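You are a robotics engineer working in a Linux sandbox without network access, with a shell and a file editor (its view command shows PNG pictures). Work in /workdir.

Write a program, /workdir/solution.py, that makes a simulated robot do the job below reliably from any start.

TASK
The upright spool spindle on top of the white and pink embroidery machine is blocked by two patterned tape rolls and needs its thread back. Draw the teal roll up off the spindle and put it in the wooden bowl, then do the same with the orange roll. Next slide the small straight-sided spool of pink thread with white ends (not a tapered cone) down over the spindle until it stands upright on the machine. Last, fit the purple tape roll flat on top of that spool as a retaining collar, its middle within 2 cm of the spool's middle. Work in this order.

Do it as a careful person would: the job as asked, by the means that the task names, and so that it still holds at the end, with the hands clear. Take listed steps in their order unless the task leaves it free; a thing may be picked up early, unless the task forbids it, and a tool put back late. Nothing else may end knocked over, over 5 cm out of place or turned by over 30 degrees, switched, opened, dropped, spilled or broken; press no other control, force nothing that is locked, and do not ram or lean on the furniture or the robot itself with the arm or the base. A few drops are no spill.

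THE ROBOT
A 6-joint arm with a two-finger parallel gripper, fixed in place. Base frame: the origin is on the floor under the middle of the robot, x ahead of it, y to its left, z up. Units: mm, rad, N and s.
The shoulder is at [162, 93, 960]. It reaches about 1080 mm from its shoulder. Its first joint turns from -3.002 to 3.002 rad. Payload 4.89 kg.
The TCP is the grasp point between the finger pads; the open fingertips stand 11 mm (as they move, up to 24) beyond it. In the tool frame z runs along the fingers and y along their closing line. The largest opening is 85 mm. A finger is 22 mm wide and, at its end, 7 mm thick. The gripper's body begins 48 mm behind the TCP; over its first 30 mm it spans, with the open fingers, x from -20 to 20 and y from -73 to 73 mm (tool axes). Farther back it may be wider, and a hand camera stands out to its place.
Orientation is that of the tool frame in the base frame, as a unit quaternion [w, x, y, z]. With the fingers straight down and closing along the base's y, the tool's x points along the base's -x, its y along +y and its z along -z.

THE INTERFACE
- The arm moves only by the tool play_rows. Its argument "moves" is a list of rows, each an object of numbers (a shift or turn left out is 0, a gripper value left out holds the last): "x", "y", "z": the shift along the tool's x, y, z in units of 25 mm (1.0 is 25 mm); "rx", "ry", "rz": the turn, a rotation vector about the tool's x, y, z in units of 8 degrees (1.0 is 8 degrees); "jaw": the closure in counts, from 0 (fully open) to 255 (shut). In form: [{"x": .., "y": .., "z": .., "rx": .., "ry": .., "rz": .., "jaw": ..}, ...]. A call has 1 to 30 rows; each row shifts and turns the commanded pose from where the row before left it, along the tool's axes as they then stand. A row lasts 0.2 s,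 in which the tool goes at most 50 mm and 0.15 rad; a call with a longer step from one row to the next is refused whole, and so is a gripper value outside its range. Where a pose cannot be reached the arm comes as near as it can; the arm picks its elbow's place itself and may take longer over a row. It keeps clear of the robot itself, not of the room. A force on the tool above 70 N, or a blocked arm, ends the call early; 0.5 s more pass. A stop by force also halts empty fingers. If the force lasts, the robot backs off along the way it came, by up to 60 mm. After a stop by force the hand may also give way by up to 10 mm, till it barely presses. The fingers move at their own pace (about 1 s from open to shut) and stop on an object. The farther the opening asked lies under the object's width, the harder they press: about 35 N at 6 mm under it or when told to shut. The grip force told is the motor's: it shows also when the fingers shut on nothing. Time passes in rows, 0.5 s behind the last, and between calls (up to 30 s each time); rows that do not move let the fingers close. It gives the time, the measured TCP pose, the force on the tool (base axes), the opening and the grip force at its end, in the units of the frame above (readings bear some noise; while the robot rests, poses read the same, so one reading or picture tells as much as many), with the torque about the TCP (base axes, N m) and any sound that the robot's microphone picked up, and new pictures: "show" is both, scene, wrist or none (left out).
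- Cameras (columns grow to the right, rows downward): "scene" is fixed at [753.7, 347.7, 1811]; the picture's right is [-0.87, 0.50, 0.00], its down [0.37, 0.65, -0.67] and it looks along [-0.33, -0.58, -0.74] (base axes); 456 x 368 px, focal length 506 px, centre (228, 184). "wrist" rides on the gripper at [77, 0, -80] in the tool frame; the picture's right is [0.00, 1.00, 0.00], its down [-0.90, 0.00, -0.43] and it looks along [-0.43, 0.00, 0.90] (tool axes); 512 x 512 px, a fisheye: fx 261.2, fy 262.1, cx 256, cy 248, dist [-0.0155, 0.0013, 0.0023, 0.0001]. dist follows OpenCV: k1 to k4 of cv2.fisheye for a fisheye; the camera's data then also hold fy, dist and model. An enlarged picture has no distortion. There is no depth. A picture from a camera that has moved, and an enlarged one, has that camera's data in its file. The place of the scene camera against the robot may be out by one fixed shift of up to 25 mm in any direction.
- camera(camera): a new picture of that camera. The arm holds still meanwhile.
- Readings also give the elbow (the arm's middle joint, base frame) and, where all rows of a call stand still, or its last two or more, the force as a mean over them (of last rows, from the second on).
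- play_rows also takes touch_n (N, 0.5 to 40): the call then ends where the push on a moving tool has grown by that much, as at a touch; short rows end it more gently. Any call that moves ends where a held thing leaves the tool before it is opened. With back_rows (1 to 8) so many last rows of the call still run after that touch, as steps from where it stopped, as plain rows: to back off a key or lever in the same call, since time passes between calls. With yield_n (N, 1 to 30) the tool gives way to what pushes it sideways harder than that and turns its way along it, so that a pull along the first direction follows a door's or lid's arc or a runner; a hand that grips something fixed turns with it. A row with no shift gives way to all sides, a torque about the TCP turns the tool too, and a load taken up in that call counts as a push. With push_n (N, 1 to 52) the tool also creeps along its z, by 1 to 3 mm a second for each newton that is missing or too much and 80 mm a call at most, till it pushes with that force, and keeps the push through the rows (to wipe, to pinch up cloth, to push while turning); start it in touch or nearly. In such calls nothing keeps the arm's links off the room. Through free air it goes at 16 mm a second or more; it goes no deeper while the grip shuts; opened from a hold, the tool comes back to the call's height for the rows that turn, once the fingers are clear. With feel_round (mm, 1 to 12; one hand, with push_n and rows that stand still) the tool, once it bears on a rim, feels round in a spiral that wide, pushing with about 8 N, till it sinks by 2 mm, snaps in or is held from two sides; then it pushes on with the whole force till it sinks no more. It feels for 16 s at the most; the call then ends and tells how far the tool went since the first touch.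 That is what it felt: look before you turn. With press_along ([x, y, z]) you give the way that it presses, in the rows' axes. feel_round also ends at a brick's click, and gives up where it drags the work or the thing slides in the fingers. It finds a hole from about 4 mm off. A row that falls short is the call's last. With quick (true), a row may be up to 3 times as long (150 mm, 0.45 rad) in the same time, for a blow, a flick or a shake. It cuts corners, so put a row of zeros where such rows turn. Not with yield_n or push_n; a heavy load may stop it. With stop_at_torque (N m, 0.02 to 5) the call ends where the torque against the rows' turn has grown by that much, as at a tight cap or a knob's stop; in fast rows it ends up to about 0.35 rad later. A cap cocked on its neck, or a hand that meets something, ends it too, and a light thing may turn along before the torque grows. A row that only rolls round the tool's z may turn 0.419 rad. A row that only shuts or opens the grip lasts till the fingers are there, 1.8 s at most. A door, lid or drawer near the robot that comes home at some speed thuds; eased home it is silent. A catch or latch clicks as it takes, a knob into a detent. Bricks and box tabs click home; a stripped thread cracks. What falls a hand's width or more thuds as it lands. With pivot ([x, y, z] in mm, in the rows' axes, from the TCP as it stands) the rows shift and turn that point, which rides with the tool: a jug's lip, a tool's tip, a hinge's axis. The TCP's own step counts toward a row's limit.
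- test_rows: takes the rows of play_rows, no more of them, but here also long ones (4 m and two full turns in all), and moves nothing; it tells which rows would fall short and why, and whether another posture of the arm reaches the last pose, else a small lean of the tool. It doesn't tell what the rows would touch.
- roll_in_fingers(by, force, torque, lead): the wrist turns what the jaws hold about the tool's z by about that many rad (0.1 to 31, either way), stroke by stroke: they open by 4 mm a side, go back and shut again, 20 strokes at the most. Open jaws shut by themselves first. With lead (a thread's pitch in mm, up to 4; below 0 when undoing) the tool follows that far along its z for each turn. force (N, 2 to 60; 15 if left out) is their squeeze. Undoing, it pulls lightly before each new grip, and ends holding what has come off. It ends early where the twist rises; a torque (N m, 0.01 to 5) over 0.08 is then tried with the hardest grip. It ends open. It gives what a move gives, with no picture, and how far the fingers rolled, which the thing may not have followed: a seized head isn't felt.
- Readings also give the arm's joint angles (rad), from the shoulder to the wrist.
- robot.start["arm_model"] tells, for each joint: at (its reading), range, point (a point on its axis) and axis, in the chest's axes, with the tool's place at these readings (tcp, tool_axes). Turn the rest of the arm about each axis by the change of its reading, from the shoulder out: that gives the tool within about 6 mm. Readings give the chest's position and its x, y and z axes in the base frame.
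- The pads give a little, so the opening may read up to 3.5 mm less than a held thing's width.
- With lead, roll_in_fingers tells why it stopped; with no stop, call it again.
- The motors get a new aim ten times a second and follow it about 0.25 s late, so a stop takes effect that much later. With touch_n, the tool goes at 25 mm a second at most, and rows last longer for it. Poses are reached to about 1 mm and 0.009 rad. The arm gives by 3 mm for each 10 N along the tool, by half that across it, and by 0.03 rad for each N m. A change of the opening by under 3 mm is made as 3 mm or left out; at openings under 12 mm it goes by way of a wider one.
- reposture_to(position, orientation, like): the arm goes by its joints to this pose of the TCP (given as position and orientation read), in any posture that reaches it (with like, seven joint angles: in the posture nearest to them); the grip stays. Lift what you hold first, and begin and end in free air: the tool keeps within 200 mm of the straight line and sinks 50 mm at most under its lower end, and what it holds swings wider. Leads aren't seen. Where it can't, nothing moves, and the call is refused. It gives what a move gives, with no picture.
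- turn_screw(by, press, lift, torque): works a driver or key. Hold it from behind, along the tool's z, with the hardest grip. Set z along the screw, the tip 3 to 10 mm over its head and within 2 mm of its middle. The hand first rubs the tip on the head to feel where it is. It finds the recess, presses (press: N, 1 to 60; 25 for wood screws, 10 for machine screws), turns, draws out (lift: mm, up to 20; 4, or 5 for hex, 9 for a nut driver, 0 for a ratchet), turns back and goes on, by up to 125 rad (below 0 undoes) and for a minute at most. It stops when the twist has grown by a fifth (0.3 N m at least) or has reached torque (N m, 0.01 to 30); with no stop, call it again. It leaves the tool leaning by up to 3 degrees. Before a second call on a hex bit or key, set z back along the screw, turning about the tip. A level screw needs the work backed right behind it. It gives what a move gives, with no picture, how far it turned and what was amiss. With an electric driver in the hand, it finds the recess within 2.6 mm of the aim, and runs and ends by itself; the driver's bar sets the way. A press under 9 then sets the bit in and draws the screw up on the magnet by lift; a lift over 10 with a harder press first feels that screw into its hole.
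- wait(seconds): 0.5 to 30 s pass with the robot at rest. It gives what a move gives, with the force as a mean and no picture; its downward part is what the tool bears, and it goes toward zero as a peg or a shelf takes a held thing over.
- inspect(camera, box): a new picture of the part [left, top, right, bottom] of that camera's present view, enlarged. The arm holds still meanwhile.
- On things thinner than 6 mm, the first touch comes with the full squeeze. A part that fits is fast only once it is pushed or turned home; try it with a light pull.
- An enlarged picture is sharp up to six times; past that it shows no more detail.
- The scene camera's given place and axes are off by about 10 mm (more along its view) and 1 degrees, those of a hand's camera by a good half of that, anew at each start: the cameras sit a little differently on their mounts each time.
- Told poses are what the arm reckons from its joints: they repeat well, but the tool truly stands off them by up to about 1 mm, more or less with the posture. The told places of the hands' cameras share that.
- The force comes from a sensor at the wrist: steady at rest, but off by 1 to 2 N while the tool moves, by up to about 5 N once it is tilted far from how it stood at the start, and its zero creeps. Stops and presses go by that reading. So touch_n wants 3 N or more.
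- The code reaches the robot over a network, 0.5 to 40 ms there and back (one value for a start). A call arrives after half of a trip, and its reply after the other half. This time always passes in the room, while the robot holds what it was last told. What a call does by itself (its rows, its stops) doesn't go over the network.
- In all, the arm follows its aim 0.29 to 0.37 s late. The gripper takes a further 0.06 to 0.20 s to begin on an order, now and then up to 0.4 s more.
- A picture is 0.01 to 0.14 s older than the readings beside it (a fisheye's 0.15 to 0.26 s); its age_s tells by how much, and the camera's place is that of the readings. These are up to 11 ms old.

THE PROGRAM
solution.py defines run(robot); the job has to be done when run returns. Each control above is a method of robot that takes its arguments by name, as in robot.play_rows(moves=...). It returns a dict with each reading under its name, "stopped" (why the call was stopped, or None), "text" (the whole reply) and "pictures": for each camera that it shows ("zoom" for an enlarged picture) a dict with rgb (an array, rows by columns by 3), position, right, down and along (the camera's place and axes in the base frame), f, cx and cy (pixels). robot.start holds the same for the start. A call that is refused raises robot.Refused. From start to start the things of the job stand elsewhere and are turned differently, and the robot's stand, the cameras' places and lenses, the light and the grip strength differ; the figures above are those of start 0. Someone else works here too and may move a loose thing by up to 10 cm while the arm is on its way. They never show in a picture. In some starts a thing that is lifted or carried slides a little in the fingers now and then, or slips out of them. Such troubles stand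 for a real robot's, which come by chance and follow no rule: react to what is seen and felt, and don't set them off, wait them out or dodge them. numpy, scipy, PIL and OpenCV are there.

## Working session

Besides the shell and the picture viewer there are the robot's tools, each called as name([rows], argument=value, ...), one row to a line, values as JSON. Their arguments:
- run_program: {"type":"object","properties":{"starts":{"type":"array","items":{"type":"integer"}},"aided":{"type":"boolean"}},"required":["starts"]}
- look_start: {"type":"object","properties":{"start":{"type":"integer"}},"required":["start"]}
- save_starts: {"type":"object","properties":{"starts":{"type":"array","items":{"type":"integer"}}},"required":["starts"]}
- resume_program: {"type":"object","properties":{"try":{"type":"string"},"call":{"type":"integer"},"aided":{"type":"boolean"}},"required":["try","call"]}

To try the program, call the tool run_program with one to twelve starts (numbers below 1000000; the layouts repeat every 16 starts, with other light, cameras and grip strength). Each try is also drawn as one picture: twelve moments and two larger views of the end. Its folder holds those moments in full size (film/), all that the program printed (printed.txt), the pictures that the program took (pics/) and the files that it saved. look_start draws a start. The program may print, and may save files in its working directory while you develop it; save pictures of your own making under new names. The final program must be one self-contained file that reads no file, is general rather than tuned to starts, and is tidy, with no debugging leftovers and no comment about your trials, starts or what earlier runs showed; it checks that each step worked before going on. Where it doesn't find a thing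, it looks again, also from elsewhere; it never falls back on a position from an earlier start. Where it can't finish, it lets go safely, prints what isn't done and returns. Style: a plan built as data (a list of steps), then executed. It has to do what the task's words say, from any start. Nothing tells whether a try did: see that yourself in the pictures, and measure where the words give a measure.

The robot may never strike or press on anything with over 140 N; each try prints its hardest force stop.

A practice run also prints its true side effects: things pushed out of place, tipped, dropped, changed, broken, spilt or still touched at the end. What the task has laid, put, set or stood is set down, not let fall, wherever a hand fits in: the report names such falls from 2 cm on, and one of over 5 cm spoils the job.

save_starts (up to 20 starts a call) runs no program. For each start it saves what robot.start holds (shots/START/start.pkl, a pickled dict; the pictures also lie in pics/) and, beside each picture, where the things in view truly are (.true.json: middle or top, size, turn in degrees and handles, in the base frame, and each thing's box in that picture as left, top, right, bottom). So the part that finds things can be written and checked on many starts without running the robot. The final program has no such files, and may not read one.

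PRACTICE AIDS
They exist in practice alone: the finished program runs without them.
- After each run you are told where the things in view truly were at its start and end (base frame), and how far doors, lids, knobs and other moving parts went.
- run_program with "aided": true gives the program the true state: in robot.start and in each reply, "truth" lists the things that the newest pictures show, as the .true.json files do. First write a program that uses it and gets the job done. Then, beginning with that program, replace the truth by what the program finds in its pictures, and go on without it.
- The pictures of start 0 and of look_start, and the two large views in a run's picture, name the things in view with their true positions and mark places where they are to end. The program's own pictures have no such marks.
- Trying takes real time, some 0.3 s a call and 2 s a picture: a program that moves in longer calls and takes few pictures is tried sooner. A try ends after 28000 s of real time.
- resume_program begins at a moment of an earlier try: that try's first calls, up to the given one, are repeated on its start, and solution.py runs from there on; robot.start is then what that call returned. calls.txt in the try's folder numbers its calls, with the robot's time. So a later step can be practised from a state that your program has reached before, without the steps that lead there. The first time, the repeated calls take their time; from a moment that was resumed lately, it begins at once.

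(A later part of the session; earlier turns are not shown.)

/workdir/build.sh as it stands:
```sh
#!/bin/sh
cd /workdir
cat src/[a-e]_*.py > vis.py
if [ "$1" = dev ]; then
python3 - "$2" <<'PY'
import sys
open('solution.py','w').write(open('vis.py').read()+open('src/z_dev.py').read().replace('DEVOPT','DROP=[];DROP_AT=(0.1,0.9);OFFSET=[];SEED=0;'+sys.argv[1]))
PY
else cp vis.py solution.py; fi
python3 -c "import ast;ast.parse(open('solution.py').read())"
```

```bash
cd /workdir && cat src/c_room.py src/d_arm.py
```

```text
# ------------------------------------------------------- clearance and routes

# One pose of the TCP, or many of them stacked.
Pose = namedtuple("Pose", "place axes")

# Boxes round the machine and its surroundings, from the foot of the spindle.
BENCH_BOX = ((-290, -1500, -1200), (370, 260, -MACHINE_HEIGHT))
MACHINE_BOXES = [
    ((-258, -120, -275), (54, 255, -224)),  # bed
    ((-290, -105, -275), (-255, -65, -225)),  # power switch
    ((-80, -120, -225), (54, -20, -8)),  # column
    ((-58, -60, -170), (46, 215, 0)),  # arm
    ((-48, -143, -103), (28, -115, -27)),  # handwheel
    ((364, -1500, -275), (500, 260, 900)),  # wall
    ((330, -235, -275), (370, -145, -70)),  # plug
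    ((178, -1500, 235), (370, 260, 340)),  # shelf
    ((240, -1500, 160), (370, 260, 235)),  # its brackets
]
# Boxes and upright cylinders (x, y, radius, bottom, top) round the yarn winder,
# from the place on the bench under the middle of its disc.
WINDER_BOXES = [
    ((-62, -130, 0), (58, 80, 52)),  # base
    ((-30, -260, 0), (30, -80, 170)),  # crank
    ((55, -10, 0), (295, 50, 15)),  # plank
    ((50, 52, 45), (95, 72, 130)),  # yarn guide
    ((85, 40, 110), (140, 66, 215)),  # yarn
]
WINDER_CYLINDERS = [(0, 0, 57, 0, 62), (0, 0, 18, 0, 135), (270, 20, 12, 0, 210), (270, 20, 143, 197, 280)]

FIRST_AXIS = np.array([60.0, 0.0, 960.0])
UPPER_ARM, FOREARM = 425.0, 392.0
TOOL_LENGTH, WRIST_LINK, WRIST_OFFSET = 242.0, 100.0, 134.0
HOVER = 75.0


def hand_axes(yaw=0.0, lean=0.0, side=0.0):
    """Fingers down, turned by yaw; lean tips the hand's top away from the camera."""
    angles = np.stack(np.broadcast_arrays(yaw, 180.0 + lean, side), -1)
    return Rotation.from_euler("ZYX", angles, degrees=True).as_matrix()


def fingertip_reach(opening):
    """How far the fingertips stand beyond the TCP; the fingers swing on links."""
    return np.sqrt(57.2 ** 2 - (opening / 2 - 5) ** 2) - 32.5


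def hand_spheres(opening):
    """Spheres (x, y, z, radius) that fill the hand, in tool axes."""
    tip, half = fingertip_reach(opening), opening / 2
    quarter = [(7.5, half + 3.5, tip - 3.5, 3.5), (4.5, half + 6.5, tip - 14, 6.5),
               (4.5, half + 6.5, tip - 30, 6.5), (6, half + 11, tip - 48, 8),
               (6, half + 25, tip - 53, 8), (8, half / 2 + 45, -55, 10), (10, 63, -76, 11)]
    fingers = [(x * sx, y * sy, z, r) for x, y, z, r in quarter for sx in (-1, 1) for sy in (-1, 1)]
    body = [(0, 20, -78, 26), (0, -20, -78, 26), (0, 0, -125, 44), (0, 0, -160, 43), (0, 0, -195, 43),
            (0, 0, -230, 46), (0, 0, -258, 46)]
    camera = [(82, 0, -100, 21), (55, 0, -118, 13), (-43, 0, -92, 19), (-43, 0, -110, 19)]
    return np.array(fingers + body + camera, float)


def held_spheres(thing, grip):
    """Spheres that fill a held thing, in tool axes."""
    radius = min(thing.radius, thing.height / 2)
    ring = grip.middle + (thing.radius - radius) * round_about(grip.axis[None], 10)[0]
    middles = np.vstack([ring + end * (thing.height / 2 - radius) * grip.axis for end in (-1, 1)])
    return np.column_stack([middles, np.full(len(middles), radius + 1)])


def arm_spheres(places, axes):
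    """Middles of spheres along the wrist and forearm, and whether each pose is in reach."""
    wrist = places - TOOL_LENGTH * axes[..., 2] - FIRST_AXIS
    distance = length(wrist[:, :2])
    pan = np.arctan2(wrist[:, 1], wrist[:, 0]) - np.arcsin(np.minimum(WRIST_OFFSET / distance, 1))
    sideways = np.stack([-np.sin(pan), np.cos(pan), 0 * pan], 1)
    link = unit(np.cross(axes[..., 2], sideways))
    middle_joint = wrist - WRIST_LINK * link
    first_joint = middle_joint - WRIST_OFFSET * sideways
    stretch = length(first_joint)[:, None]
    along = (stretch ** 2 + UPPER_ARM ** 2 - FOREARM ** 2) / (2 * stretch)
    rise = np.sqrt(np.maximum(UPPER_ARM ** 2 - along ** 2, 0))
    elbow = unit(first_joint) * along + np.cross(unit(first_joint), sideways) * rise
    middles = [wrist - reach * link for reach in (40, 80, 115)]
    middles += [middle_joint - reach * sideways for reach in (45, 90, 140)]
    middles += [first_joint + share * (elbow - first_joint) for share in (0.15, 0.3, 0.45, 0.6)]
    in_reach = (stretch[:, 0] < UPPER_ARM + FOREARM - 6) & (distance > 220) & ((axes[..., 0] * link).sum(1) < 0.94)
    return np.stack(middles, 1) + FIRST_AXIS, in_reach


def box_distance(points, low, high):
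    gap = np.maximum(low - points, points - high)
    return length(np.maximum(gap, 0)) + np.minimum(gap.max(-1), 0)


def cylinder_distance(points, x, y, radius, bottom, top):
    flat = np.stack([np.hypot(points[..., 0] - x, points[..., 1] - y), points[..., 2]], -1)
    return box_distance(flat, np.array([-radius, bottom]), np.array([radius, top]))


def bowl_distance(points, middle):
    """The distance to the bowl's conical wall."""
    flat = np.stack([level_distance(points, middle), points[..., 2] - middle[2]], -1)
    rim, wall = np.array([62.5, 1.0]), np.array([-26.0, -45.0])
    share = np.clip((flat - rim) @ wall / (wall @ wall), 0, 1)
    return length(flat - rim - share[..., None] * wall) - 2


def thing_distance(points, thing, fit):
    along = (points - fit.middle) @ fit.axis
    across = length(points - fit.middle - along[..., None] * fit.axis)
    half = np.array([thing.radius, thing.height / 2])
    return box_distance(np.stack([across, along], -1), -half, half)


def shifted(pose, offset):
    return Pose(pose.place + offset, pose.axes)


def backed_off(pose, distance):
    return shifted(pose, -distance * pose.axes[..., 2])


def between(start, goal, count):
    """The poses along the straight way from one pose to another."""
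    shares = np.linspace(0, 1, count + 1)[:, None]
    twist = Rotation.from_matrix(start.axes.T @ goal.axes).as_rotvec()
    return Pose(start.place + shares * (goal.place - start.place), start.axes @ turn(shares * twist))


def turn_angle(start, goal):
    return np.arccos(np.clip(((start.axes * goal.axes).sum((-1, -2)) - 1) / 2, -1, 1))


def way_length(start, goal):
    return length(goal.place - start.place) + 150 * turn_angle(start, goal)


def toward(start, goal, distance):
    """The pose that far from the start on the straight way to the goal."""
    places, axes = between(start, goal, max(1, round(way_length(start, goal) / distance)))
    return Pose(places[1], axes[1])


class Room:
    """What stands where, as far as it has been seen, and poses that the arm could not get to."""

    def __init__(self, foot):
        self.foot = foot
        self.seen = {}
        self.barred = []

    @property
    def bench(self):
        return self.foot[2] - MACHINE_HEIGHT

    def on_spindle(self, thing, over=0.0):
        """The place of a thing that stands round the spindle, that high over its foot."""
        return Fit(self.foot + UP * (over + thing.height / 2))

    def fixture_distance(self, points):
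        distances = [box_distance(points - self.foot, *np.array(box)) for box in MACHINE_BOXES]
        if WINDER in self.seen:
            local = points - np.append(self.seen[WINDER].middle[:2], self.bench)
            distances += [box_distance(local, *np.array(box)) for box in WINDER_BOXES]
            distances += [cylinder_distance(local, *cylinder) for cylinder in WINDER_CYLINDERS]
        return np.min(distances, 0)

    def bench_distance(self, points):
        return box_distance(points - self.foot, *np.array(BENCH_BOX))

    def loose_distance(self, points, ignore):
        distances = [thing_distance(points, SPINDLE, self.on_spindle(SPINDLE))]
        distances += [bowl_distance(points, fit.middle) if thing is BOWL else thing_distance(points, thing, fit)
                      for thing, fit in self.seen.items() if thing not in (WINDER, ignore)]
        return np.min(distances, 0)

    def gaps(self, poses, spheres, ignore=None):
        """For each pose the robot's gaps to fixtures, loose things and the bench; -1000 if out of reach."""
        places, axes = poses.place.reshape(-1, 3), poses.axes.reshape(-1, 3, 3)
        links, in_reach = arm_spheres(places, axes)
        for pose in self.barred:
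            in_reach &= way_length(pose, Pose(places, axes)) > 20
        points = np.concatenate([places[:, None] + spheres[:, :3] @ axes.transpose(0, 2, 1), links], 1)
        radii = np.append(spheres[:, 3], np.full(links.shape[1], 46.0))
        distances = [self.fixture_distance(points), self.loose_distance(points, ignore), self.bench_distance(points)]
        return np.where(in_reach[:, None], (np.stack(distances, 1) - radii).min(2), -1000.0)

    def cheapest(self, poses, costs, openings, ignore=None):
        """The pose with the least cost and crowding, counting the way in along the fingers."""
        stations = [(opening, 0) for opening in openings] + [(max(openings), back) for back in (20, 45, HOVER)]
        gaps = np.min([self.gaps(backed_off(poses, back), hand_spheres(opening), ignore)
                       for opening, back in stations], 0)
        crowding = 0.15 * np.maximum(25 - gaps[:, 0], 0) ** 2 + 0.4 * np.maximum(10 - gaps[:, 1], 0) ** 2
        total = np.where((gaps > [1.0, 1.5, 2.0]).all(1), costs + crowding, np.inf)
        if not np.isfinite(total.min()):
            raise Trouble("there is no room for the hand")
        return Pose(poses.place[total.argmin()], poses.axes[total.argmin()])

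    def route(self, start, goal, spheres):
        """The poses to pass on a short, clear way to the goal (A*, edges checked lazily)."""
        vias = self.foot + grid([-300, -200, -100, 0, 90], [-360, -290, -230, -120, 0], [-160, -60, 40, 110])
        raised = np.array([pose.place + [0, 0, height] for pose in (start, goal) for height in (30, 80)])
        nodes = [start, goal] + [Pose(place, axes) for place in np.vstack([raised, vias])
                                 for axes in (start.axes, goal.axes, hand_axes())]
        gaps = self.gaps(Pose(*map(np.array, zip(*nodes))), spheres).min(1)
        if gaps[1] < 0:
            raise Trouble("there is no room for the hand at its goal")

        def clear(a, b):
            count = int(way_length(nodes[a], nodes[b]) / 10) + 1
            along = self.gaps(between(nodes[a], nodes[b], count), spheres).min(1)
            steps = np.arange(count + 1)
            needed = np.minimum(20, np.minimum(gaps[a] + 1.5 * steps, gaps[b] + 1.5 * steps[::-1]) - 1.5)
            return (along >= needed).all()

        usable = [1] + [i for i in range(2, len(nodes)) if gaps[i] > 20]
        remaining = {i: way_length(nodes[i], goal) for i in usable}
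        queue, ways = [(0.0, 0.0, 0, 0)], {}
        for _ in range(6000):
            if not queue:
                break
            _, cost, node, parent = heapq.heappop(queue)
            if node in ways or (node != 0 and not clear(parent, node)):
                continue
            ways[node] = ways.get(parent, []) + [nodes[node]]
            if node == 1:
                return ways[1][1:]
            for other in usable:
                if other not in ways:
                    further = cost + way_length(nodes[node], nodes[other]) + 40
                    heapq.heappush(queue, (further + 1.5 * remaining[other], further, other, node))
        raise Trouble("there is no clear way for the arm")


# ---------------------------------------------------------------- arm and eye

class Arm:
    """Straight moves and the gripper, in terms of poses in the base frame."""

    def __init__(self, robot):
        self.robot = robot
        self.reading = robot.start

    @property
    def pose(self):
        return pose_of(self.reading)

    @property
    def opening(self):
        return self.reading["opening"]

    def go(self, goal, step=30.0, **options):
        """Goes straight to the goal; tells whether it got there without being stopped."""
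        start = self.pose
        count = int(max(length(goal.place - start.place) / step, turn_angle(start, goal) / 0.11)) + 1
        places, axes = between(start, goal, count)
        rows = []
        for i in range(count):
            shift = axes[i].T @ (places[i + 1] - places[i]) / 25
            twist = Rotation.from_matrix(axes[i].T @ axes[i + 1]).as_rotvec(degrees=True) / 8
            rows.append(dict(zip(("x", "y", "z", "rx", "ry", "rz"), map(float, (*shift, *twist)))))
        for first in range(0, count, 30):
            self.reading = self.robot.play_rows(moves=rows[first:first + 30], **options)
            if self.reading["stopped"]:
                return False
        return length(self.pose.place - goal.place) < 6

    def creep(self, goal, force):
        """Goes slowly and stops at a touch; tells whether it touched."""
        return not self.go(goal, step=3.0, touch_n=force)

    def feel_down(self, force):
        """Feels round for a hole under what is held, and pushes it down as far as it goes."""
        down = [float(value) for value in -UP @ self.pose.axes]
        self.reading = self.robot.play_rows(moves=[{"z": 0}] * 3, push_n=force, feel_round=4, press_along=down)

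    def settle(self, goal):
        """Corrects the pose until it lies within the arm's finest step of the goal."""
        for _ in range(4):
            if level_distance(self.pose.place, goal.place) < 0.55 and way_length(self.pose, goal) < 3:
                break
            self.go(goal, step=15.0)

    def rest(self, seconds=0.5):
        self.reading = self.robot.wait(seconds=seconds)

    def open_to(self, width):
        """Sets the opening; 0 grips what is between the fingers."""
        closure = float(np.clip(round(255 * (1 - width / 85.3)), 0, 255))
        self.reading = self.robot.play_rows(moves=[{"jaw": closure}])


def pose_of(reading):
    w, x, y, z = reading["orientation"]
    return Pose(np.array(reading["position"], float), Rotation.from_quat([x, y, z, w]).as_matrix())


class Eye:
    """Takes pictures with the hand's camera, once the arm is at rest."""

    def __init__(self, arm):
        self.arm = arm
        self.robot = arm.robot
        self.mounting = np.zeros(6)
        self.gains = np.ones(3)

    def picture(self):
        self.arm.rest()
        return View(self.robot.camera(camera="wrist")["pictures"]["wrist"], self.mounting, self.gains)

    def camera_now(self):
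        pose, start = self.arm.pose, pose_of(self.robot.start)
        picture = dict(self.robot.start["pictures"]["wrist"])
        rotation = pose.axes @ start.axes.T
        picture["position"] = pose.place + rotation @ (picture["position"] - start.place)
        picture.update({name: rotation @ picture[name] for name in ("right", "down", "along")})
        return Camera(picture, self.mounting)

    def zoom(self, point, half):
        """An enlarged view of what lies within half mm of the point."""
        self.arm.rest()
        camera = self.camera_now()
        height, width = self.robot.start["pictures"]["wrist"]["rgb"].shape[:2]
        half = np.clip(half * camera.pixels_per_mm(point), 43, 170)
        middle = np.clip(camera.project(point), half, [width - half, height - half])
        box = [int(value) for value in (*(middle - half), *(middle + half))]
        return View(self.robot.inspect(camera="wrist", box=box)["pictures"]["zoom"], self.mounting, self.gains)

    def examine(self, thing, guess, search=12.0, depth=12.0):
        """The fit of a thing that lies about as guessed, or None."""
        view = self.zoom(guess.middle, 32 + search)
        step = max(search / 12, 1.0)
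        fit = fit_thing(view, thing, around_sight(view, guess.middle, search, depth, step), guess.axis, step)
        return fit if recognised(view, thing, fit, 0.55) else None

    def identify(self, thing, place):
        """The fit of a thing near the place, whichever way it lies, or None."""
        view = self.zoom(place, 50)
        fit = fit_thing(view, thing, around_sight(view, place, 20, 36, 2.0), UP, 2.0)
        if fit.quality < 0.85:
            middles = around_sight(view, place, 15, 18, 3.0)
            fit = best_of([fit, fit_thing(view, thing, middles, hemisphere(140), 3.0, tries=8)])
        return fit if recognised(view, thing, fit, 0.68) else None
```

```bash
cd /workdir && cat src/e_job.py src/z_dev.py
```

```text
# ------------------------------------------------------------------------ job

# Poses (place, yaw, lean) to look from: for the machine in the base frame, for
# the bench from the spindle's foot and for calibrating from the teal roll.
MACHINE_LOOKS = [((470, -40, 1400), 0, -28), ((470, 140, 1400), 0, -28), ((440, -260, 1400), 0, -28),
                 ((470, 0, 1400), 40, -15), ((470, -100, 1400), -40, -15)]
BENCH_LOOKS = [((-130, -280, 60), 0, 0), ((-20, -270, 40), 0, -10), ((-230, -230, 0), 0, -10),
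               ((-170, 20, 80), 0, 0), ((-20, 0, 120), 0, -10), ((60, -260, -60), 0, -10),
               ((-130, -300, -20), -70, 10), ((-130, -260, -20), 70, 10), ((-160, -480, 70), 0, 0),
               ((-260, 60, -80), 0, -25), ((120, -240, -80), 80, -10)]
CALIBRATION_LOOKS = [((-15, 45, 102), 0, 0), ((-35, -45, 102), 0, 0), ((0, 0, 62), 80, 0), ((0, 0, 62), -80, 0),
                     ((0, 0, 62), 0, 0)]


def poses_from(origin, looks):
    return [Pose(origin + np.array(place, float), hand_axes(yaw, lean)) for place, yaw, lean in looks]


def slant_of(axis):
    """The lean of the hand at which a held axis, given in tool axes, stands upright."""
    return (np.degrees(np.arctan2(axis[0], -axis[2])) + 90) % 180 - 90


def slanted(slants):
    return np.stack([np.sin(np.radians(slants)), 0 * slants, -np.cos(np.radians(slants))], -1)


class Job:
    """The steps of the job, and what they know about the room and the hand."""

    def __init__(self, robot):
        self.arm = Arm(robot)
        self.eye = Eye(self.arm)
        self.room = None
        self.held = None  # the thing in the fingers
        self.grip = None  # how it sits there, in tool axes
        self.way_out = None  # the pose to return to from a tight place

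    # ----- looking

    def spot_bowl(self, view):
        fit = fit_bowl(view, self.room.foot + [35, -340, BOWL.height - MACHINE_HEIGHT], (295, 220))
        return fit if fit.quality > 0.2 else None

    def spot_winder(self, view):
        for pixel, _ in view.blobs(RED)[:3]:
            middles = view.at_height(pixel, self.room.bench + WINDER.height) + grid(span(20, 2), span(20, 2), [0])
            fit = fit_thing(view, WINDER, middles, UP, 2.0, shifts=LEVEL, tilts=())
            if recognised(view, WINDER, fit, 0.55):
                return fit
        return None

    def candidates(self, view, thing):
        """Places where patches of colour suggest that the thing lies, the likeliest first."""
        room, found = self.room, []
        for rank, colour in enumerate(thing.cues):
            for pixel, area in view.blobs(colour)[:20]:
                points = view.eye + np.arange(60, 800, 3.0)[:, None] * view.ray(pixel)
                landed = np.minimum(room.bench_distance(points), room.fixture_distance(points)) < 5 + thing.height / 3
                place = points[landed.argmax()]
                size = area / (view.pixels_per_mm(place) * thing.radius) ** 2 / np.pi
                if landed.any() and 0.12 < size < 2.5 and place[2] < room.foot[2] + 100:
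                    found.append((abs(np.log(size)) + 0.5 * rank, place))
        return [place for _, place in sorted(found, key=lambda entry: entry[0])]

    def spot(self, view, thing):
        """The fit of a thing that can be made out from where the hand is, or None."""
        if thing in (BOWL, WINDER):
            return self.spot_bowl(view) if thing is BOWL else self.spot_winder(view)
        fits = (self.eye.identify(thing, place) for place in self.candidates(view, thing)[:4])
        return next((fit for fit in fits if fit is not None), None)

    def find(self, *things):
        """Looks over the bench, from one place after another, until all the things are found."""
        seen = self.room.seen
        for pose in poses_from(self.room.foot, BENCH_LOOKS):
            missing = [thing for thing in things if thing not in seen]
            if missing and self.room.gaps(pose, self.spheres()).min() > 8:
                self.travel(pose)
                view = self.eye.picture()
                fits = {thing: self.spot(view, thing) for thing in missing}
                seen.update({thing: fit for thing, fit in fits.items() if fit is not None})
        if any(thing not in seen for thing in things):
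            raise Trouble("cannot find the " + " or the ".join(thing.name for thing in things if thing not in seen))

    def glance(self, view, but):
        """Takes note of things on the bench that have been moved, so that the hand keeps clear of them."""
        seen = self.room.seen
        if but is not BOWL and BOWL in seen:
            seen[BOWL] = self.spot_bowl(view) or seen[BOWL]
        for thing in (SPOOL, PURPLE):
            if thing is but or thing not in seen or seen[thing].middle[2] > self.room.bench + 100:
                continue
            shifts = [(level_distance(place, seen[thing].middle), place) for place in self.candidates(view, thing)]
            if all(shift > 20 for shift, _ in shifts):
                fits = (self.eye.identify(thing, place) for shift, place in shifts if shift < 130)
                seen[thing] = next((fit for fit in fits if fit is not None and fit.quality > 0.8), seen[thing])

    def visit(self, thing, choose):
        """Hovers over a thing until it is seen to be there; returns the pose that choose() gives for it."""
        seen = self.room.seen
        for _ in range(5):
            self.find(thing)
            self.travel(backed_off(choose(), HOVER))
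            if self.held is not None:
                self.look_at_held()
            view, expected = self.eye.picture(), seen[thing]
            if self.arm.pose.place[2] < self.room.foot[2]:
                self.glance(view, but=thing)
            fit = self.spot_bowl(view) if thing is BOWL else self.eye.examine(thing, expected)
            if fit is None:
                print(f"  the {thing.name} is not where it was")
                del seen[thing]
                continue
            seen[thing] = fit
            if length(fit.middle - expected.middle) < 10:
                goal = choose()
                self.travel(backed_off(goal, HOVER))
                return goal
        raise Trouble(f"cannot get a steady view of the {thing.name}")

    def look_at_held(self):
        """Measures how the held thing sits in the fingers, in which it may have slid or turned."""
        view = self.eye.zoom(self.held_fit().middle, 40)
        self.check_hold()
        place, axes = self.arm.pose
        fits = []
        for reach, turning in ((3, 0), (18, 45)):
            middles = self.grip.middle + grid(span(reach, 1.5), [0], span(reach, 1.5))
            slants = slanted(slant_of(self.grip.axis) + span(turning, 5))
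            fits.append(fit_thing(view, self.held, place + middles @ axes.T, slants @ axes.T, 1.5, tilts=axes[:, 1]))
            if fits[0].quality > 0.72:
                break
        if best_of(fits).quality > 0.5:
            self.take_grip(best_of(fits))

    def take_grip(self, fit):
        place, axes = self.arm.pose
        self.grip = Fit((fit.middle - place) @ axes, slanted(slant_of(fit.axis @ axes)), fit.quality)

    def held_fit(self):
        place, axes = self.arm.pose
        return Fit(place + axes @ self.grip.middle, axes @ self.grip.axis, self.grip.quality)

    # ----- moving

    def spheres(self):
        hand = hand_spheres(self.arm.opening)
        return hand if self.held is None else np.vstack([hand, held_spheres(self.held, self.grip)])

    def check_hold(self):
        thing = self.held
        if thing is not None and self.arm.opening < 1.5 * thing.radius:
            self.held = None
            self.arm.rest(2.0)
            raise Trouble(f"the {thing.name} slipped out of the fingers")

    def move(self, goal, step=30.0):
        """Goes straight to the goal. If the arm is stopped, it backs away and that way is barred."""
        start = self.arm.pose
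        if self.arm.go(goal, step):
            return self.check_hold()
        self.arm.rest()
        self.check_hold()
        stop = self.arm.pose
        if way_length(stop, goal) < 6:
            return
        if self.room is not None and goal is not self.way_out:
            self.room.barred.append(toward(stop, goal, 20))
            self.arm.go(toward(stop, start, 25), step=10.0)
        raise Trouble("the arm was stopped on its way")

    def creep(self, goal, force):
        """Goes slowly until a touch; returns by how much the goal was missed."""
        if self.arm.creep(goal, force):
            self.arm.rest()
        self.check_hold()
        return length(self.arm.pose.place - goal.place)

    def come_out(self):
        if self.way_out is not None:
            try:
                self.move(self.way_out, step=12.0)
            finally:
                self.way_out = None

    def travel(self, goal):
        self.come_out()
        if way_length(self.arm.pose, goal) > 3:
            for pose in self.room.route(self.arm.pose, goal, self.spheres()):
                self.move(pose)

    # ----- taking

    def choose_grasp(self, thing):
        """A pose with the fingers on either side of the thing, as near as may be along its axis."""
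        fit, width = self.room.seen[thing], 2 * thing.radius
        axis = fit.axis * np.sign(fit.axis[2] + 1e-9)
        heading, tilt = np.degrees(np.arctan2(axis[1], axis[0])), tilt_of(axis)
        ends = [(0, 0)] if tilt < 8 else [(heading, tilt)] if tilt < 60 else [(heading, tilt), (heading, tilt - 180)]
        deepest = thing.height / 2 - (7 if thing is SPOOL else 3)
        yaw, lean, shy = grid(np.arange(-180, 180, 10), span(90, 10), (0, 4, 8, 12) if thing is SPOOL else (0, 2, 4)).T
        axes = np.vstack([Rotation.from_euler("ZY", end, degrees=True).as_matrix() @ hand_axes(yaw, lean) for end in ends])
        lean, shy = np.tile(np.abs(lean), len(ends)), np.tile(shy, len(ends))
        places = fit.middle + (deepest - shy - fingertip_reach(width))[:, None] * axes[..., 2]
        awkward = np.degrees(turn_angle(Pose(places, axes), Pose(places, hand_axes())))
        costs = 1.5 * lean + 0.05 * awkward + 0.04 * np.maximum(tilt_of(axes[..., 2]) - 35, 0) ** 2
        costs += shy * (2 if thing is SPOOL else 10)
        usable = (axes[:, 2, 2] < -0.45) & (lean <= tilt + 31) & ((awkward < 100) | (tilt > 8))
        return self.room.cheapest(Pose(places[usable], axes[usable]), costs[usable], (width, width + 15), thing)

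    def pick(self, thing):
        """Grips the thing and lifts it; if it is on the spindle, it is drawn straight up."""
        if self.held is thing:
            return
        width = 2 * thing.radius
        self.arm.open_to(width + 15)
        grasp = self.visit(thing, lambda: self.choose_grasp(thing))
        expected = self.room.seen[thing]
        self.way_out = self.arm.pose
        if self.creep(grasp, force=5.0) > 5:
            self.room.barred.append(grasp)
            raise Trouble(f"the fingers met something on their way to the {thing.name}")
        fit = self.eye.examine(thing, expected, search=8.0, depth=6.0)
        if fit is None or level_distance(fit.middle, expected.middle) > 6:
            raise Trouble(f"the {thing.name} is not between the fingers")
        self.arm.open_to(0)
        if not 0.8 * width < self.arm.opening < width + 4:
            self.arm.open_to(width + 15)
            self.room.barred.append(grasp)
            raise Trouble(f"the fingers did not close on the {thing.name}")
        self.held = thing
        self.take_grip(fit)
        self.grip.middle[1] = 0
        del self.room.seen[thing]
        if level_distance(fit.middle, self.room.foot) < 25:
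            self.way_out = shifted(grasp, HOVER * UP)
        self.come_out()
        self.look_at_held()

    def pick_upright(self, thing):
        """Picks the thing, and takes it anew from the bench until it sits straight in the fingers."""
        for _ in range(4):
            self.pick(thing)
            if abs(slant_of(self.grip.axis)) < 15:
                return
            self.put_on_bench()
        raise Trouble(f"cannot get an upright hold of the {thing.name}")

    # ----- setting down

    def resting_poses(self, floors, axes):
        """Poses with these axes in which the held thing touches down over these points, and its tilts."""
        tilts = tilt_of(axes @ self.grip.axis)
        heights = self.held.radius * np.sin(np.radians(tilts)) + self.held.height / 2 * np.cos(np.radians(tilts))
        return Pose(floors + heights[:, None] * UP - axes @ self.grip.middle, axes), tilts

    def choose_bowl_pose(self):
        """A pose with the held roll on the bowl's floor, or on the roll that lies there, leaning only as needed."""
        floor = self.room.bench + BOWL_FLOOR + (TEAL.height if self.held is ORANGE else 0)
        yaw, lean, side, gap = grid(span(90, 15), span(36, 4), [0, -8, 8], [0, 5, 10]).T
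        floors = np.append(self.room.seen[BOWL].middle[:2], floor) + gap[:, None] * UP
        poses, tilts = self.resting_poses(floors, hand_axes(yaw, lean, side))
        costs = 0.05 * np.abs(yaw) + 0.6 * tilts + 0.3 * np.abs(side) + 4 * gap
        return self.room.cheapest(poses, costs, (2 * self.held.radius + 7,))

    def choose_bench_pose(self):
        """A pose with the held thing on a free part of the bench: upright if it can be, else on its side."""
        spots = self.room.foot + grid(np.arange(-200, 121, 20), np.arange(-440, -159, 20), [-MACHINE_HEIGHT])
        over = Pose(spots + 15 * UP, np.broadcast_to(hand_axes(), (len(spots), 3, 3)))
        free = np.minimum(self.room.gaps(over, hand_spheres(65))[:, :2].min(1), 60)
        if BOWL in self.room.seen:
            free[level_distance(spots, self.room.seen[BOWL].middle) < 100] = 0
        leans = slant_of(self.grip.axis) + np.array([0, -90, 90])
        spot, yaw, lean, gap = grid(np.argsort(-free)[:20], span(150, 30), leans[np.abs(leans) < 66], [0, 4, 8]).T
        poses, tilts = self.resting_poses(spots[spot.astype(int)] + gap[:, None] * UP, hand_axes(yaw, lean))
        costs = 0.05 * np.abs(yaw) + 2 * tilts + gap * (15 if self.held is SPOOL else 4) - free[spot.astype(int)]
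        costs += 0.02 * way_length(self.arm.pose, poses)
        return self.room.cheapest(poses, costs, (2 * self.held.radius + 14,))

    def touch_down(self, goal):
        """Lowers the held thing from where it hovers until it rests at the goal."""
        self.way_out = self.arm.pose
        if self.creep(shifted(goal, -3 * UP), force=3.0) > 16:
            self.room.barred.append(goal)
            raise Trouble(f"the {self.held.name} met something on its way down")

    def release(self, spread):
        """Opens the fingers by that much more than the thing's width and draws them back."""
        thing = self.held
        self.room.seen[thing], self.held = self.held_fit(), None
        self.arm.open_to(2 * thing.radius + spread)
        self.arm.rest()
        self.way_out = backed_off(self.arm.pose, HOVER)
        self.come_out()

    def put_on_bench(self):
        self.travel(backed_off(self.choose_bench_pose(), HOVER))
        self.look_at_held()
        self.glance(self.eye.picture(), but=None)
        goal = self.choose_bench_pose()
        self.travel(backed_off(goal, HOVER))
        self.touch_down(goal)
        self.release(spread=14)

    def upright_over(self, place):
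        """The pose in which the held thing stands upright with the middle of its underside at the place."""
        axes = hand_axes(0, slant_of(self.grip.axis))
        return Pose(place + UP * self.held.height / 2 - axes @ self.grip.middle, axes)

    def miss(self, place):
        """How far the middle of the held thing's underside is from the place."""
        fit = self.held_fit()
        return fit.middle - fit.axis * self.held.height / 2 - place

    def line_up(self, place):
        """Brings the held thing upright over the place, until a fresh look agrees."""
        for _ in range(4):
            self.arm.settle(self.upright_over(place))
            self.look_at_held()
            if length(self.miss(place)[:2]) < 0.9 and tilt_of(self.held_fit().axis) < 1.5:
                break

    def lower_over_spindle(self, seat):
        """Lowers the held thing over the spindle until it rests on the seat, and lets go."""
        thing = self.held
        entry = np.append(seat[:2], self.room.foot[2] + SPINDLE.height + 6)
        self.travel(self.upright_over(entry + 15 * UP))
        self.look_at_held()
        for _ in range(3):
            self.line_up(entry)
            self.way_out = self.arm.pose
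            self.creep(self.upright_over(seat - 4 * UP), force=4.0)
            self.look_at_held()
            if thing is SPOOL and self.miss(seat)[2] > 2.5:
                self.arm.feel_down(force=8.0)
                self.look_at_held()
            miss = self.miss(seat)
            if abs(miss[2]) < 2.5 and length(miss[:2]) < 2.5 and tilt_of(self.held_fit().axis) < 4:
                return self.release(spread=14)
            print(f"  the {thing.name} is off its seat by {np.round(miss, 1)}")
            self.way_out = shifted(self.arm.pose, -self.miss(entry)[2] * UP)
            self.come_out()
            self.look_at_held()
        self.put_on_bench()
        raise Trouble(f"the {thing.name} does not go down onto its seat")

    def check_on_spindle(self, thing, over):
        """Checks that the thing sits level round the spindle, that high over its foot."""
        expected = self.room.on_spindle(thing, over)
        fit = self.eye.examine(thing, expected)
        if fit is None:
            del self.room.seen[thing]
            raise Trouble(f"cannot see the {thing.name} on the spindle")
        self.room.seen[thing] = fit
        off, high = level_distance(fit.middle, expected.middle), fit.middle[2] - expected.middle[2]
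        if off > 6 or abs(high) > 4 or tilt_of(fit.axis) > 5:
            raise Trouble(f"the {thing.name} does not sit properly")
        print(f"  it sits {off:.1f} mm off the spindle's axis, tilted by {tilt_of(fit.axis):.1f} degrees")

    # ----- steps

    def find_machine(self):
        """Finds the teal roll, and with it the spindle that it is on."""
        self.arm.open_to(85.3)
        for pose in poses_from(np.zeros(3), MACHINE_LOOKS):
            self.arm.go(Pose(pose.place, hand_axes()))
            self.arm.go(pose)
            view = self.eye.picture()
            self.eye.gains = self.eye.gains * view.white_gains()
            for ray in [ray for pixel, _ in view.blobs(TEAL.cues[0])[:8] if (ray := view.ray(pixel))[2] < -0.25]:
                close = self.eye.zoom(view.eye + 400 * ray, 55)
                rays = ray + grid(span(0.05, 0.005), span(0.05, 0.005)) @ round_about(ray[None], 4)[0, :2]
                middles = view.eye + (np.geomspace(200, 800, 40)[:, None, None] * rays).reshape(-1, 3)
                fit = fit_thing(close, TEAL, middles, UP, 2.5, tilts=())
                if recognised(close, TEAL, fit, 0.75):
                    self.room = Room(fit.middle - UP * (ORANGE.height + TEAL.height / 2))
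                    return
        raise Trouble("cannot find the teal roll")

    def sight_teal(self, middle, search):
        """A view of the teal roll and the place where it shows the roll, in a list; empty if it does not."""
        view = self.eye.zoom(middle, 30 + search)
        fit = fit_thing(view, TEAL, around_sight(view, middle, search, search, search / 12), UP, search / 12, tilts=())
        return [(view, fit.middle)] if recognised(view, TEAL, fit, 0.6) else []

    def feel_teal(self, middle):
        """The height of the teal roll's middle, from a light touch on its top."""
        self.arm.open_to(34)
        over = Pose(middle + UP * (TEAL.height / 2 + fingertip_reach(self.arm.opening)), hand_axes())
        self.move(shifted(over, 24 * UP), step=15.0)
        touched = self.arm.creep(shifted(over, -24 * UP), force=3.0)
        height = middle[2] + self.arm.pose.place[2] - over.place[2]
        self.move(shifted(self.arm.pose, 15 * UP))
        self.arm.open_to(70)
        if not touched:
            raise Trouble("did not feel the teal roll")
        return height

    def calibrate_camera(self):
        """Finds how the camera sits on its mount, from views of the teal roll and its felt height."""
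        middle = self.room.on_spindle(TEAL, ORANGE.height).middle
        self.arm.open_to(85.3)
        self.move(Pose(middle + [-80, 0, 130], hand_axes(0, -10)))
        for view, middle in self.sight_teal(middle, 36):
            self.eye.gains = self.eye.gains * view.white_gains()
            break
        else:
            self.find_machine()
            raise Trouble("lost sight of the teal roll")
        sightings = []
        for pose in poses_from(middle, CALIBRATION_LOOKS):
            self.move(pose)
            sightings += self.sight_teal(middle, 24)
        if len(sightings) < 4:
            raise Trouble("too few clear views of the teal roll")
        self.eye.mounting, middle, _ = calibrate(sightings)
        middle[2] = self.feel_teal(middle)
        self.move(Pose(middle + 12 * UP, hand_axes()), step=15.0)
        sightings += self.sight_teal(middle, 18)
        self.move(Pose(middle + 82 * UP, hand_axes()))
        self.eye.mounting, middle, misfit = calibrate(sightings, middle[2])
        if misfit > 2:
            raise Trouble("the views of the teal roll disagree")
        self.room.foot = middle - UP * (ORANGE.height + TEAL.height / 2)
        self.room.seen.update({TEAL: Fit(middle), ORANGE: self.room.on_spindle(ORANGE)})

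    def survey_bench(self):
        self.find(WINDER, BOWL, SPOOL, PURPLE)

    def put_in_bowl(self, roll):
        seen = self.room.seen
        self.pick(roll)
        self.touch_down(self.visit(BOWL, self.choose_bowl_pose))
        seen[BOWL] = self.spot_bowl(self.eye.picture()) or seen[BOWL]
        self.check_hold()
        if level_distance(self.held_fit().middle, seen[BOWL].middle) > 20:
            raise Trouble("the bowl has been moved")
        self.release(spread=7)
        view = self.eye.picture()
        seen[BOWL] = self.spot_bowl(view) or seen[BOWL]
        del seen[roll]
        if area_in_bowl(view, roll, seen[BOWL]) < 60:
            raise Trouble(f"cannot see the {roll.name} in the bowl")

    def measure_spindle(self):
        """Finds the axis of the bare spindle from three sides."""
        middle, views = self.room.on_spindle(SPINDLE).middle, []
        for yaw in (-70, 70, 0):
            self.travel(Pose(middle + 58 * UP, hand_axes(yaw)))
            views.append(self.eye.zoom(middle, 32))
        fit = fit_spindle(views, middle)
        if fit.quality < 0.35:
            raise Trouble("cannot see the bare spindle")
        self.room.foot = fit.middle - UP * SPINDLE.height / 2

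    def mount_spool(self):
        self.pick_upright(SPOOL)
        self.lower_over_spindle(self.room.foot)
        self.check_on_spindle(SPOOL, over=0.0)

    def fit_collar(self):
        self.pick_upright(PURPLE)
        self.lower_over_spindle(np.append(self.room.seen[SPOOL].middle[:2], self.room.foot[2] + SPOOL.height))
        self.check_on_spindle(PURPLE, over=SPOOL.height)

    def withdraw(self):
        """Sets down what is still held and takes the hand away from everything."""
        if self.held is not None:
            self.put_on_bench()
        if self.room is not None:
            self.travel(Pose(self.room.foot + [-200, -120, 130], hand_axes()))


# ----------------------------------------------------------------------- plan

Step = namedtuple("Step", "title action arguments", defaults=[()])

PLAN = [
    Step("find the machine", Job.find_machine),
    Step("calibrate the hand's camera", Job.calibrate_camera),
    Step("find the things on the bench", Job.survey_bench),
    Step("put the teal roll in the bowl", Job.put_in_bowl, (TEAL,)),
    Step("put the orange roll in the bowl", Job.put_in_bowl, (ORANGE,)),
    Step("measure the bare spindle", Job.measure_spindle),
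    Step("slide the pink spool onto the spindle", Job.mount_spool),
    Step("fit the purple roll on top of the spool", Job.fit_collar),
]
LAST_STEP = Step("let go and take the hand away", Job.withdraw)
ATTEMPTS = 6


def carry_out(job, step):
    """Tries a step until its own checks pass; tells whether they did."""
    print(step.title)
    if job.room is not None:
        job.room.barred.clear()
    for _ in range(ATTEMPTS):
        try:
            step.action(job, *step.arguments)
            return True
        except (Trouble, job.arm.robot.Refused) as trouble:
            print(f"  {trouble}")
    return False


def run(robot):
    job, left = Job(robot), list(PLAN)
    try:
        while left and carry_out(job, left[0]):
            left.pop(0)
    finally:
        if not carry_out(job, LAST_STEP):
            left.append(LAST_STEP)
        print("NOT DONE: " + "; ".join(step.title for step in left) if left else "all done")


# ---- DEV ONLY
import time as _t
np.set_printoptions(precision=1, suppress=True, linewidth=200)
exec("""DEVOPT""")
_log = open("dev.txt", "w")
_print = print
def dlog(*a):
    _print(*a, file=_log, flush=True)
def print(*a):
    dlog(*a)
    if a[0].startswith(('  ', 'NOT', 'all')) and 'it sits' not in a[0]: _print(*a)
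class _Spy:
    def __init__(s, r): s.r = r; s.start = r.start; s.Refused = r.Refused; s.n = 0; s.old = {}
    def __getattr__(s, name):
        def call(**kw):
            o = getattr(s.r, name)(**kw); s.n += 1
            known = 'time position orientation wrist_force wrist_torque opening grasp_force joint elbow joints chest mean'.split()
            extra = [l[:170] for l in o['text'].split('\n') if l.strip() and l.replace(':', ' ').split()[0] not in known and 'times;' not in l]
            if name == 'play_rows' or (extra and name != 'camera'): dlog('      #%d' % s.n, name, len(kw.get('moves', [])), o.get('position'), o.get('opening'), o.get('wrist_force'), *extra)
            if o.get('truth') and o.get('pictures'):
                T = [(t['name'][-5:], t['centre'], t.get('tilt')) for t in o['truth'] if t['name'] in ('washi tape', 'embroidery thread spool', 'bead bowl')]
                new = [t for t in T if str(t) not in s.old]
                s.old.update({str(t): 1 for t in T})
                if new: dlog('      truth', *new)
            return o
        return call
_S = {}
def _wrap(cls, name, fmt):
    f = getattr(cls, name)
    def g(s, *a, **k):
        t = _t.process_time(); r = f(s, *a, **k); dlog('    ', name, '#%d' % _S['spy'].n, *fmt(s, a, r), '(%.1fs)' % (_t.process_time() - t)); return r
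    setattr(cls, name, g)
def _f(r): return None if r is None else (r.middle, round(float(tilt_of(r.axis)), 1), round(float(r.quality), 2))
_wrap(Eye, 'examine', lambda s, a, r: (a[0].name, a[1].middle, _f(r)))
_wrap(Eye, 'identify', lambda s, a, r: (a[0].name, a[1], _f(r)))
_wrap(Job, 'spot_bowl', lambda s, a, r: (_f(r),))
_wrap(Job, 'spot_winder', lambda s, a, r: (_f(r),))
_wrap(Job, 'look_at_held', lambda s, a, r: (s.grip.middle, round(float(slant_of(s.grip.axis)), 1), round(float(s.grip.quality), 2), s.held_fit().middle))
_wrap(Room, 'cheapest', lambda s, a, r: (r.place, Rotation.from_matrix(r.axes @ hand_axes().T).as_euler('ZYX', degrees=True), s.gaps(r, hand_spheres(max(a[2])), *a[3:])[0]))
def _log_fn(name, fmt):
    f = globals()[name]
    def g(*a):
        r = f(*a); dlog('    ', name, *fmt(a, r)); return r
    globals()[name] = g
_log_fn('area_in_bowl', lambda a, r: (a[1].name, r))
_log_fn('fit_spindle', lambda a, r: (_f(r),))
_log_fn('calibrate', lambda a, r: (r[0][:3], r[1], round(r[2], 2)))
_cc = Job.calibrate_camera
def _cc2(s):
    _cc(s); dlog('MOUNT', *['%.5f' % v for v in list(s.eye.mounting) + list(s.eye.gains)])
PLAN[1] = Step(PLAN[1].title, _cc2)
_travel = Job.travel
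def _travel2(s, goal):
    if s.held is not None and s.held.name.split()[0] in DROP and way_length(s.arm.pose, goal) > 200 and goal.place[2] - s.arm.pose.place[2] != 0 and abs(goal.place[2] - s.arm.pose.place[2]) > 100:
        DROP.remove(s.held.name.split()[0]); s.come_out()
        way = [s.arm.pose] + s.room.route(s.arm.pose, goal, s.spheres())
        left = _S['rng'].uniform(*DROP_AT) * sum(way_length(a, b) for a, b in zip(way, way[1:]))
        for a, b in zip(way, way[1:]):
            if way_length(a, b) < left: left -= way_length(a, b); s.move(b); continue
            P = between(a, b, 100); k = int(100 * left / way_length(a, b)); s.move(Pose(P.place[k], P.axes[k])); break
        dlog('DEV DROP', s.held.name, s.held_fit().middle)
        w = s.arm.opening; d = s.arm.pose.axes.T @ unit(goal.place - s.arm.pose.place) * 0.8
        row = dict(x=float(d[0]), y=float(d[1]), z=float(d[2]), ry=float(_S['rng'].uniform(-0.9, 0.9)), jaw=float(round(255 * (1 - (w + 12) / 85.3))))
        s.arm.reading = s.arm.robot.play_rows(moves=[row] * 2); s.arm.rest(); s.arm.open_to(0); s.check_hold()
    _travel(s, goal)
Job.travel = _travel2
_lu = Job.line_up
def _lu2(s, place):
    if s.held is SPOOL and OFFSET: place = place + np.append(OFFSET.pop() * unit(_S['rng'].normal(size=2)), 0); _S['off'] = place
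    _lu(s, place)
Job.line_up = _lu2
_run = run
def run(robot):
    _S['spy'] = _Spy(robot); _S['rng'] = np.random.default_rng(int(abs(sum(robot.start['position'])) * 10) + SEED)
    _run(_S['spy'])
```

```bash
cd /workdir && ./build.sh dev "" && ls runs | tail -3
```

```text
008_start29
008_start30
008_start31
```

run_program(starts=[24,26,29], aided=true)

```text
start 24: the program ran to its end; ended at 260 s after 176 calls; force stops 0; side effects: none; picture: runs/009_start24/film.png
truly, at the start (base frame, mm): washi tape middle [730.0, -10.0, 1177.0], turned 90.0 degrees; bead bowl middle [790.0, -407.0, 906.0], turned 167.0 degrees; washi tape middle [730.0, -10.0, 1162.0], turned 90.0 degrees; embroidery thread spool middle [482.0, -240.0, 903.0], turned 144.0 degrees; embroidery machine spool pin top [730.0, -8.0, 1155.0], turned -90.0 degrees; washi tape middle [534.0, -348.0, 887.0], turned 101.0 degrees
truly, at the end (base frame, mm): washi tape middle [794.0, -416.0, 892.0], turned 30.0 degrees; bead bowl middle [790.0, -407.0, 906.0], turned 167.0 degrees; washi tape middle [788.0, -408.0, 907.0], turned 30.0 degrees; embroidery thread spool middle [731.0, -7.0, 1178.0], turned 145.0 degrees; embroidery machine spool pin top [730.0, -8.0, 1155.0], turned -90.0 degrees; washi tape middle [731.0, -7.0, 1208.0], turned 102.0 degrees; embroidery machine handwheel middle [720.0, -140.0, 1090.0], turned to 0.0 degrees (shut 0.0, open 360.0); embroidery machine sew button middle [656.0, -78.0, 990.0], slid to -0.0 (shut 0.0, open 4.0); embroidery machine power switch middle [465.0, -93.0, 903.0], turned to -25.0 degrees (shut -25.0, open 25.0); embroidery machine foot lever middle [675.0, 170.0, 1057.0], turned to 0.0 degrees (shut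 0.0, open 50.0); embroidery machine presser foot middle [711.0, 122.0, 995.0], slid to -0.0 (shut 0.0, open 18.0); embroidery machine hoop carriage middle [565.0, 122.0, 938.0], slid to 0.0 (shut -2.0, open 170.0); thread spool middle [944.0, -102.0, 1453.0], turned -85.0 degrees
truly, parts that move: embroidery machine handwheel turns from 0 (shut) to 360 (open) degrees: 0 at the start, 0 to 0 on the way, 0 at the end; embroidery machine foot lever turns from 0 (shut) to 50 (open) degrees: 0 at the start, 0 to 0 on the way, 0 at the end; embroidery machine sew button slides from 0 (shut) to 4 (open) mm: -0 at the start, -0 to -0 on the way, -0 at the end; embroidery machine hoop carriage slides from -2 (shut) to 170 (open) mm: 0 at the start, 0 to 0 on the way, 0 at the end; yarn winder swift turns from 0 (shut) to 360 (open) degrees: -0 at the start, -0 to -0 on the way, -0 at the end; yarn winder spindle turns from 0 (shut) to 360 (open) degrees: 0 at the start, 0 to 0 on the way, 0 at the end; embroidery machine power switch turns from -25 (shut) to 25 (open) degrees: -25 at the start, -25 to -25 on the way, -25 at the end; embroidery machine presser foot slides from 0 (shut) to 18 (open) mm: -0 at the start, -0 to -0 on the way, -0 at the end
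all done

start 26: the program ran to its end; ended at 259 s after 177 calls; force stops 0; side effects: none; picture: runs/009_start26/film.png
truly, at the start (base frame, mm): washi tape middle [730.0, 90.0, 1177.0], turned 90.0 degrees; bead bowl middle [650.0, -169.0, 906.0], turned 178.0 degrees; washi tape middle [730.0, 90.0, 1162.0], turned 90.0 degrees; embroidery thread spool middle [456.0, -134.0, 903.0], turned -99.0 degrees; embroidery machine spool pin top [730.0, 92.0, 1155.0], turned -90.0 degrees; washi tape middle [518.0, -324.0, 887.0], turned -176.0 degrees
truly, at the end (base frame, mm): washi tape middle [647.0, -170.0, 892.0], turned 91.0 degrees; bead bowl middle [650.0, -169.0, 906.0], turned 178.0 degrees; washi tape middle [651.0, -170.0, 907.0], turned 91.0 degrees; embroidery thread spool middle [728.0, 92.0, 1178.0], turned -100.0 degrees; embroidery machine spool pin top [730.0, 92.0, 1155.0], turned -90.0 degrees; washi tape middle [728.0, 92.0, 1208.0], turned -120.0 degrees; embroidery machine handwheel middle [720.0, -40.0, 1090.0], turned to 0.0 degrees (shut 0.0, open 360.0); embroidery machine sew button middle [656.0, 22.0, 990.0], slid to -0.0 (shut 0.0, open 4.0); embroidery machine power switch middle [465.0, 7.0, 903.0], turned to -25.0 degrees (shut -25.0, open 25.0); embroidery machine foot lever middle [674.0, 270.0, 1057.0], turned to 0.0 degrees (shut 0.0, open 50.0); embroidery machine hoop carriage middle [565.0, 222.0, 938.0], slid to 0.0 (shut -2.0, open 170.0); thread spool middle [944.0, -2.0, 1453.0], turned -85.0 degrees
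truly, parts that move: embroidery machine handwheel turns from 0 (shut) to 360 (open) degrees: 0 at the start, 0 to 0 on the way, 0 at the end; embroidery machine foot lever turns from 0 (shut) to 50 (open) degrees: 0 at the start, 0 to 0 on the way, 0 at the end; embroidery machine sew button slides from 0 (shut) to 4 (open) mm: -0 at the start, -0 to -0 on the way, -0 at the end; embroidery machine hoop carriage slides from -2 (shut) to 170 (open) mm: 0 at the start, 0 to 0 on the way, 0 at the end; yarn winder swift turns from 0 (shut) to 360 (open) degrees: -0 at the start, -0 to -0 on the way, -0 at the end; yarn winder spindle turns from 0 (shut) to 360 (open) degrees: 0 at the start, 0 to 0 on the way, 0 at the end; embroidery machine power switch turns from -25 (shut) to 25 (open) degrees: -25 at the start, -25 to -25 on the way, -25 at the end; embroidery machine presser foot slides from 0 (shut) to 18 (open) mm: -0 at the start, -0 to -0 on the way, -0 at the end
all done

start 29: the program ran to its end; ended at 271 s after 179 calls; force stops 0; side effects: none; picture: runs/009_start29/film.png
truly, at the start (base frame, mm): washi tape middle [730.0, -10.0, 1177.0], turned 90.0 degrees; bead bowl middle [657.0, -320.0, 906.0], turned -168.0 degrees; washi tape middle [730.0, -10.0, 1162.0], turned 90.0 degrees; embroidery thread spool middle [550.0, -267.0, 903.0], turned -8.0 degrees; embroidery machine spool pin top [730.0, -8.0, 1155.0], turned -90.0 degrees; washi tape middle [518.0, -344.0, 887.0], turned 155.0 degrees
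truly, at the end (base frame, mm): washi tape middle [655.0, -321.0, 892.0], turned 90.0 degrees; bead bowl middle [657.0, -320.0, 906.0], turned -168.0 degrees; washi tape middle [656.0, -322.0, 907.0], turned 90.0 degrees; embroidery thread spool middle [730.0, -7.0, 1178.0], turned -9.0 degrees; embroidery machine spool pin top [730.0, -8.0, 1155.0], turned -90.0 degrees; washi tape middle [730.0, -8.0, 1208.0], turned 156.0 degrees; embroidery machine handwheel middle [720.0, -140.0, 1090.0], turned to 0.0 degrees (shut 0.0, open 360.0); embroidery machine sew button middle [656.0, -78.0, 990.0], slid to -0.0 (shut 0.0, open 4.0); embroidery machine power switch middle [465.0, -93.0, 903.0], turned to -25.0 degrees (shut -25.0, open 25.0); embroidery machine foot lever middle [675.0, 170.0, 1057.0], turned to 0.0 degrees (shut 0.0, open 50.0); embroidery machine presser foot middle [711.0, 122.0, 995.0], slid to -0.0 (shut 0.0, open 18.0); embroidery machine hoop carriage middle [565.0, 122.0, 938.0], slid to 0.0 (shut -2.0, open 170.0); thread spool middle [944.0, -102.0, 1453.0], turned -85.0 degrees
truly, parts that move: embroidery machine handwheel turns from 0 (shut) to 360 (open) degrees: 0 at the start, 0 to 0 on the way, 0 at the end; embroidery machine foot lever turns from 0 (shut) to 50 (open) degrees: 0 at the start, 0 to 0 on the way, 0 at the end; embroidery machine sew button slides from 0 (shut) to 4 (open) mm: -0 at the start, -0 to -0 on the way, -0 at the end; embroidery machine hoop carriage slides from -2 (shut) to 170 (open) mm: 0 at the start, 0 to 0 on the way, 0 at the end; yarn winder swift turns from 0 (shut) to 360 (open) degrees: -0 at the start, -0 to -0 on the way, -0 at the end; yarn winder spindle turns from 0 (shut) to 360 (open)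 degrees: 0 at the start, 0 to 0 on the way, 0 at the end; embroidery machine power switch turns from -25 (shut) to 25 (open) degrees: -25 at the start, -25 to -25 on the way, -25 at the end; embroidery machine needle bar slides from -1 (shut) to 21 (open) mm: -0 at the start, -0 to -0 on the way, -0 at the end
all done
```

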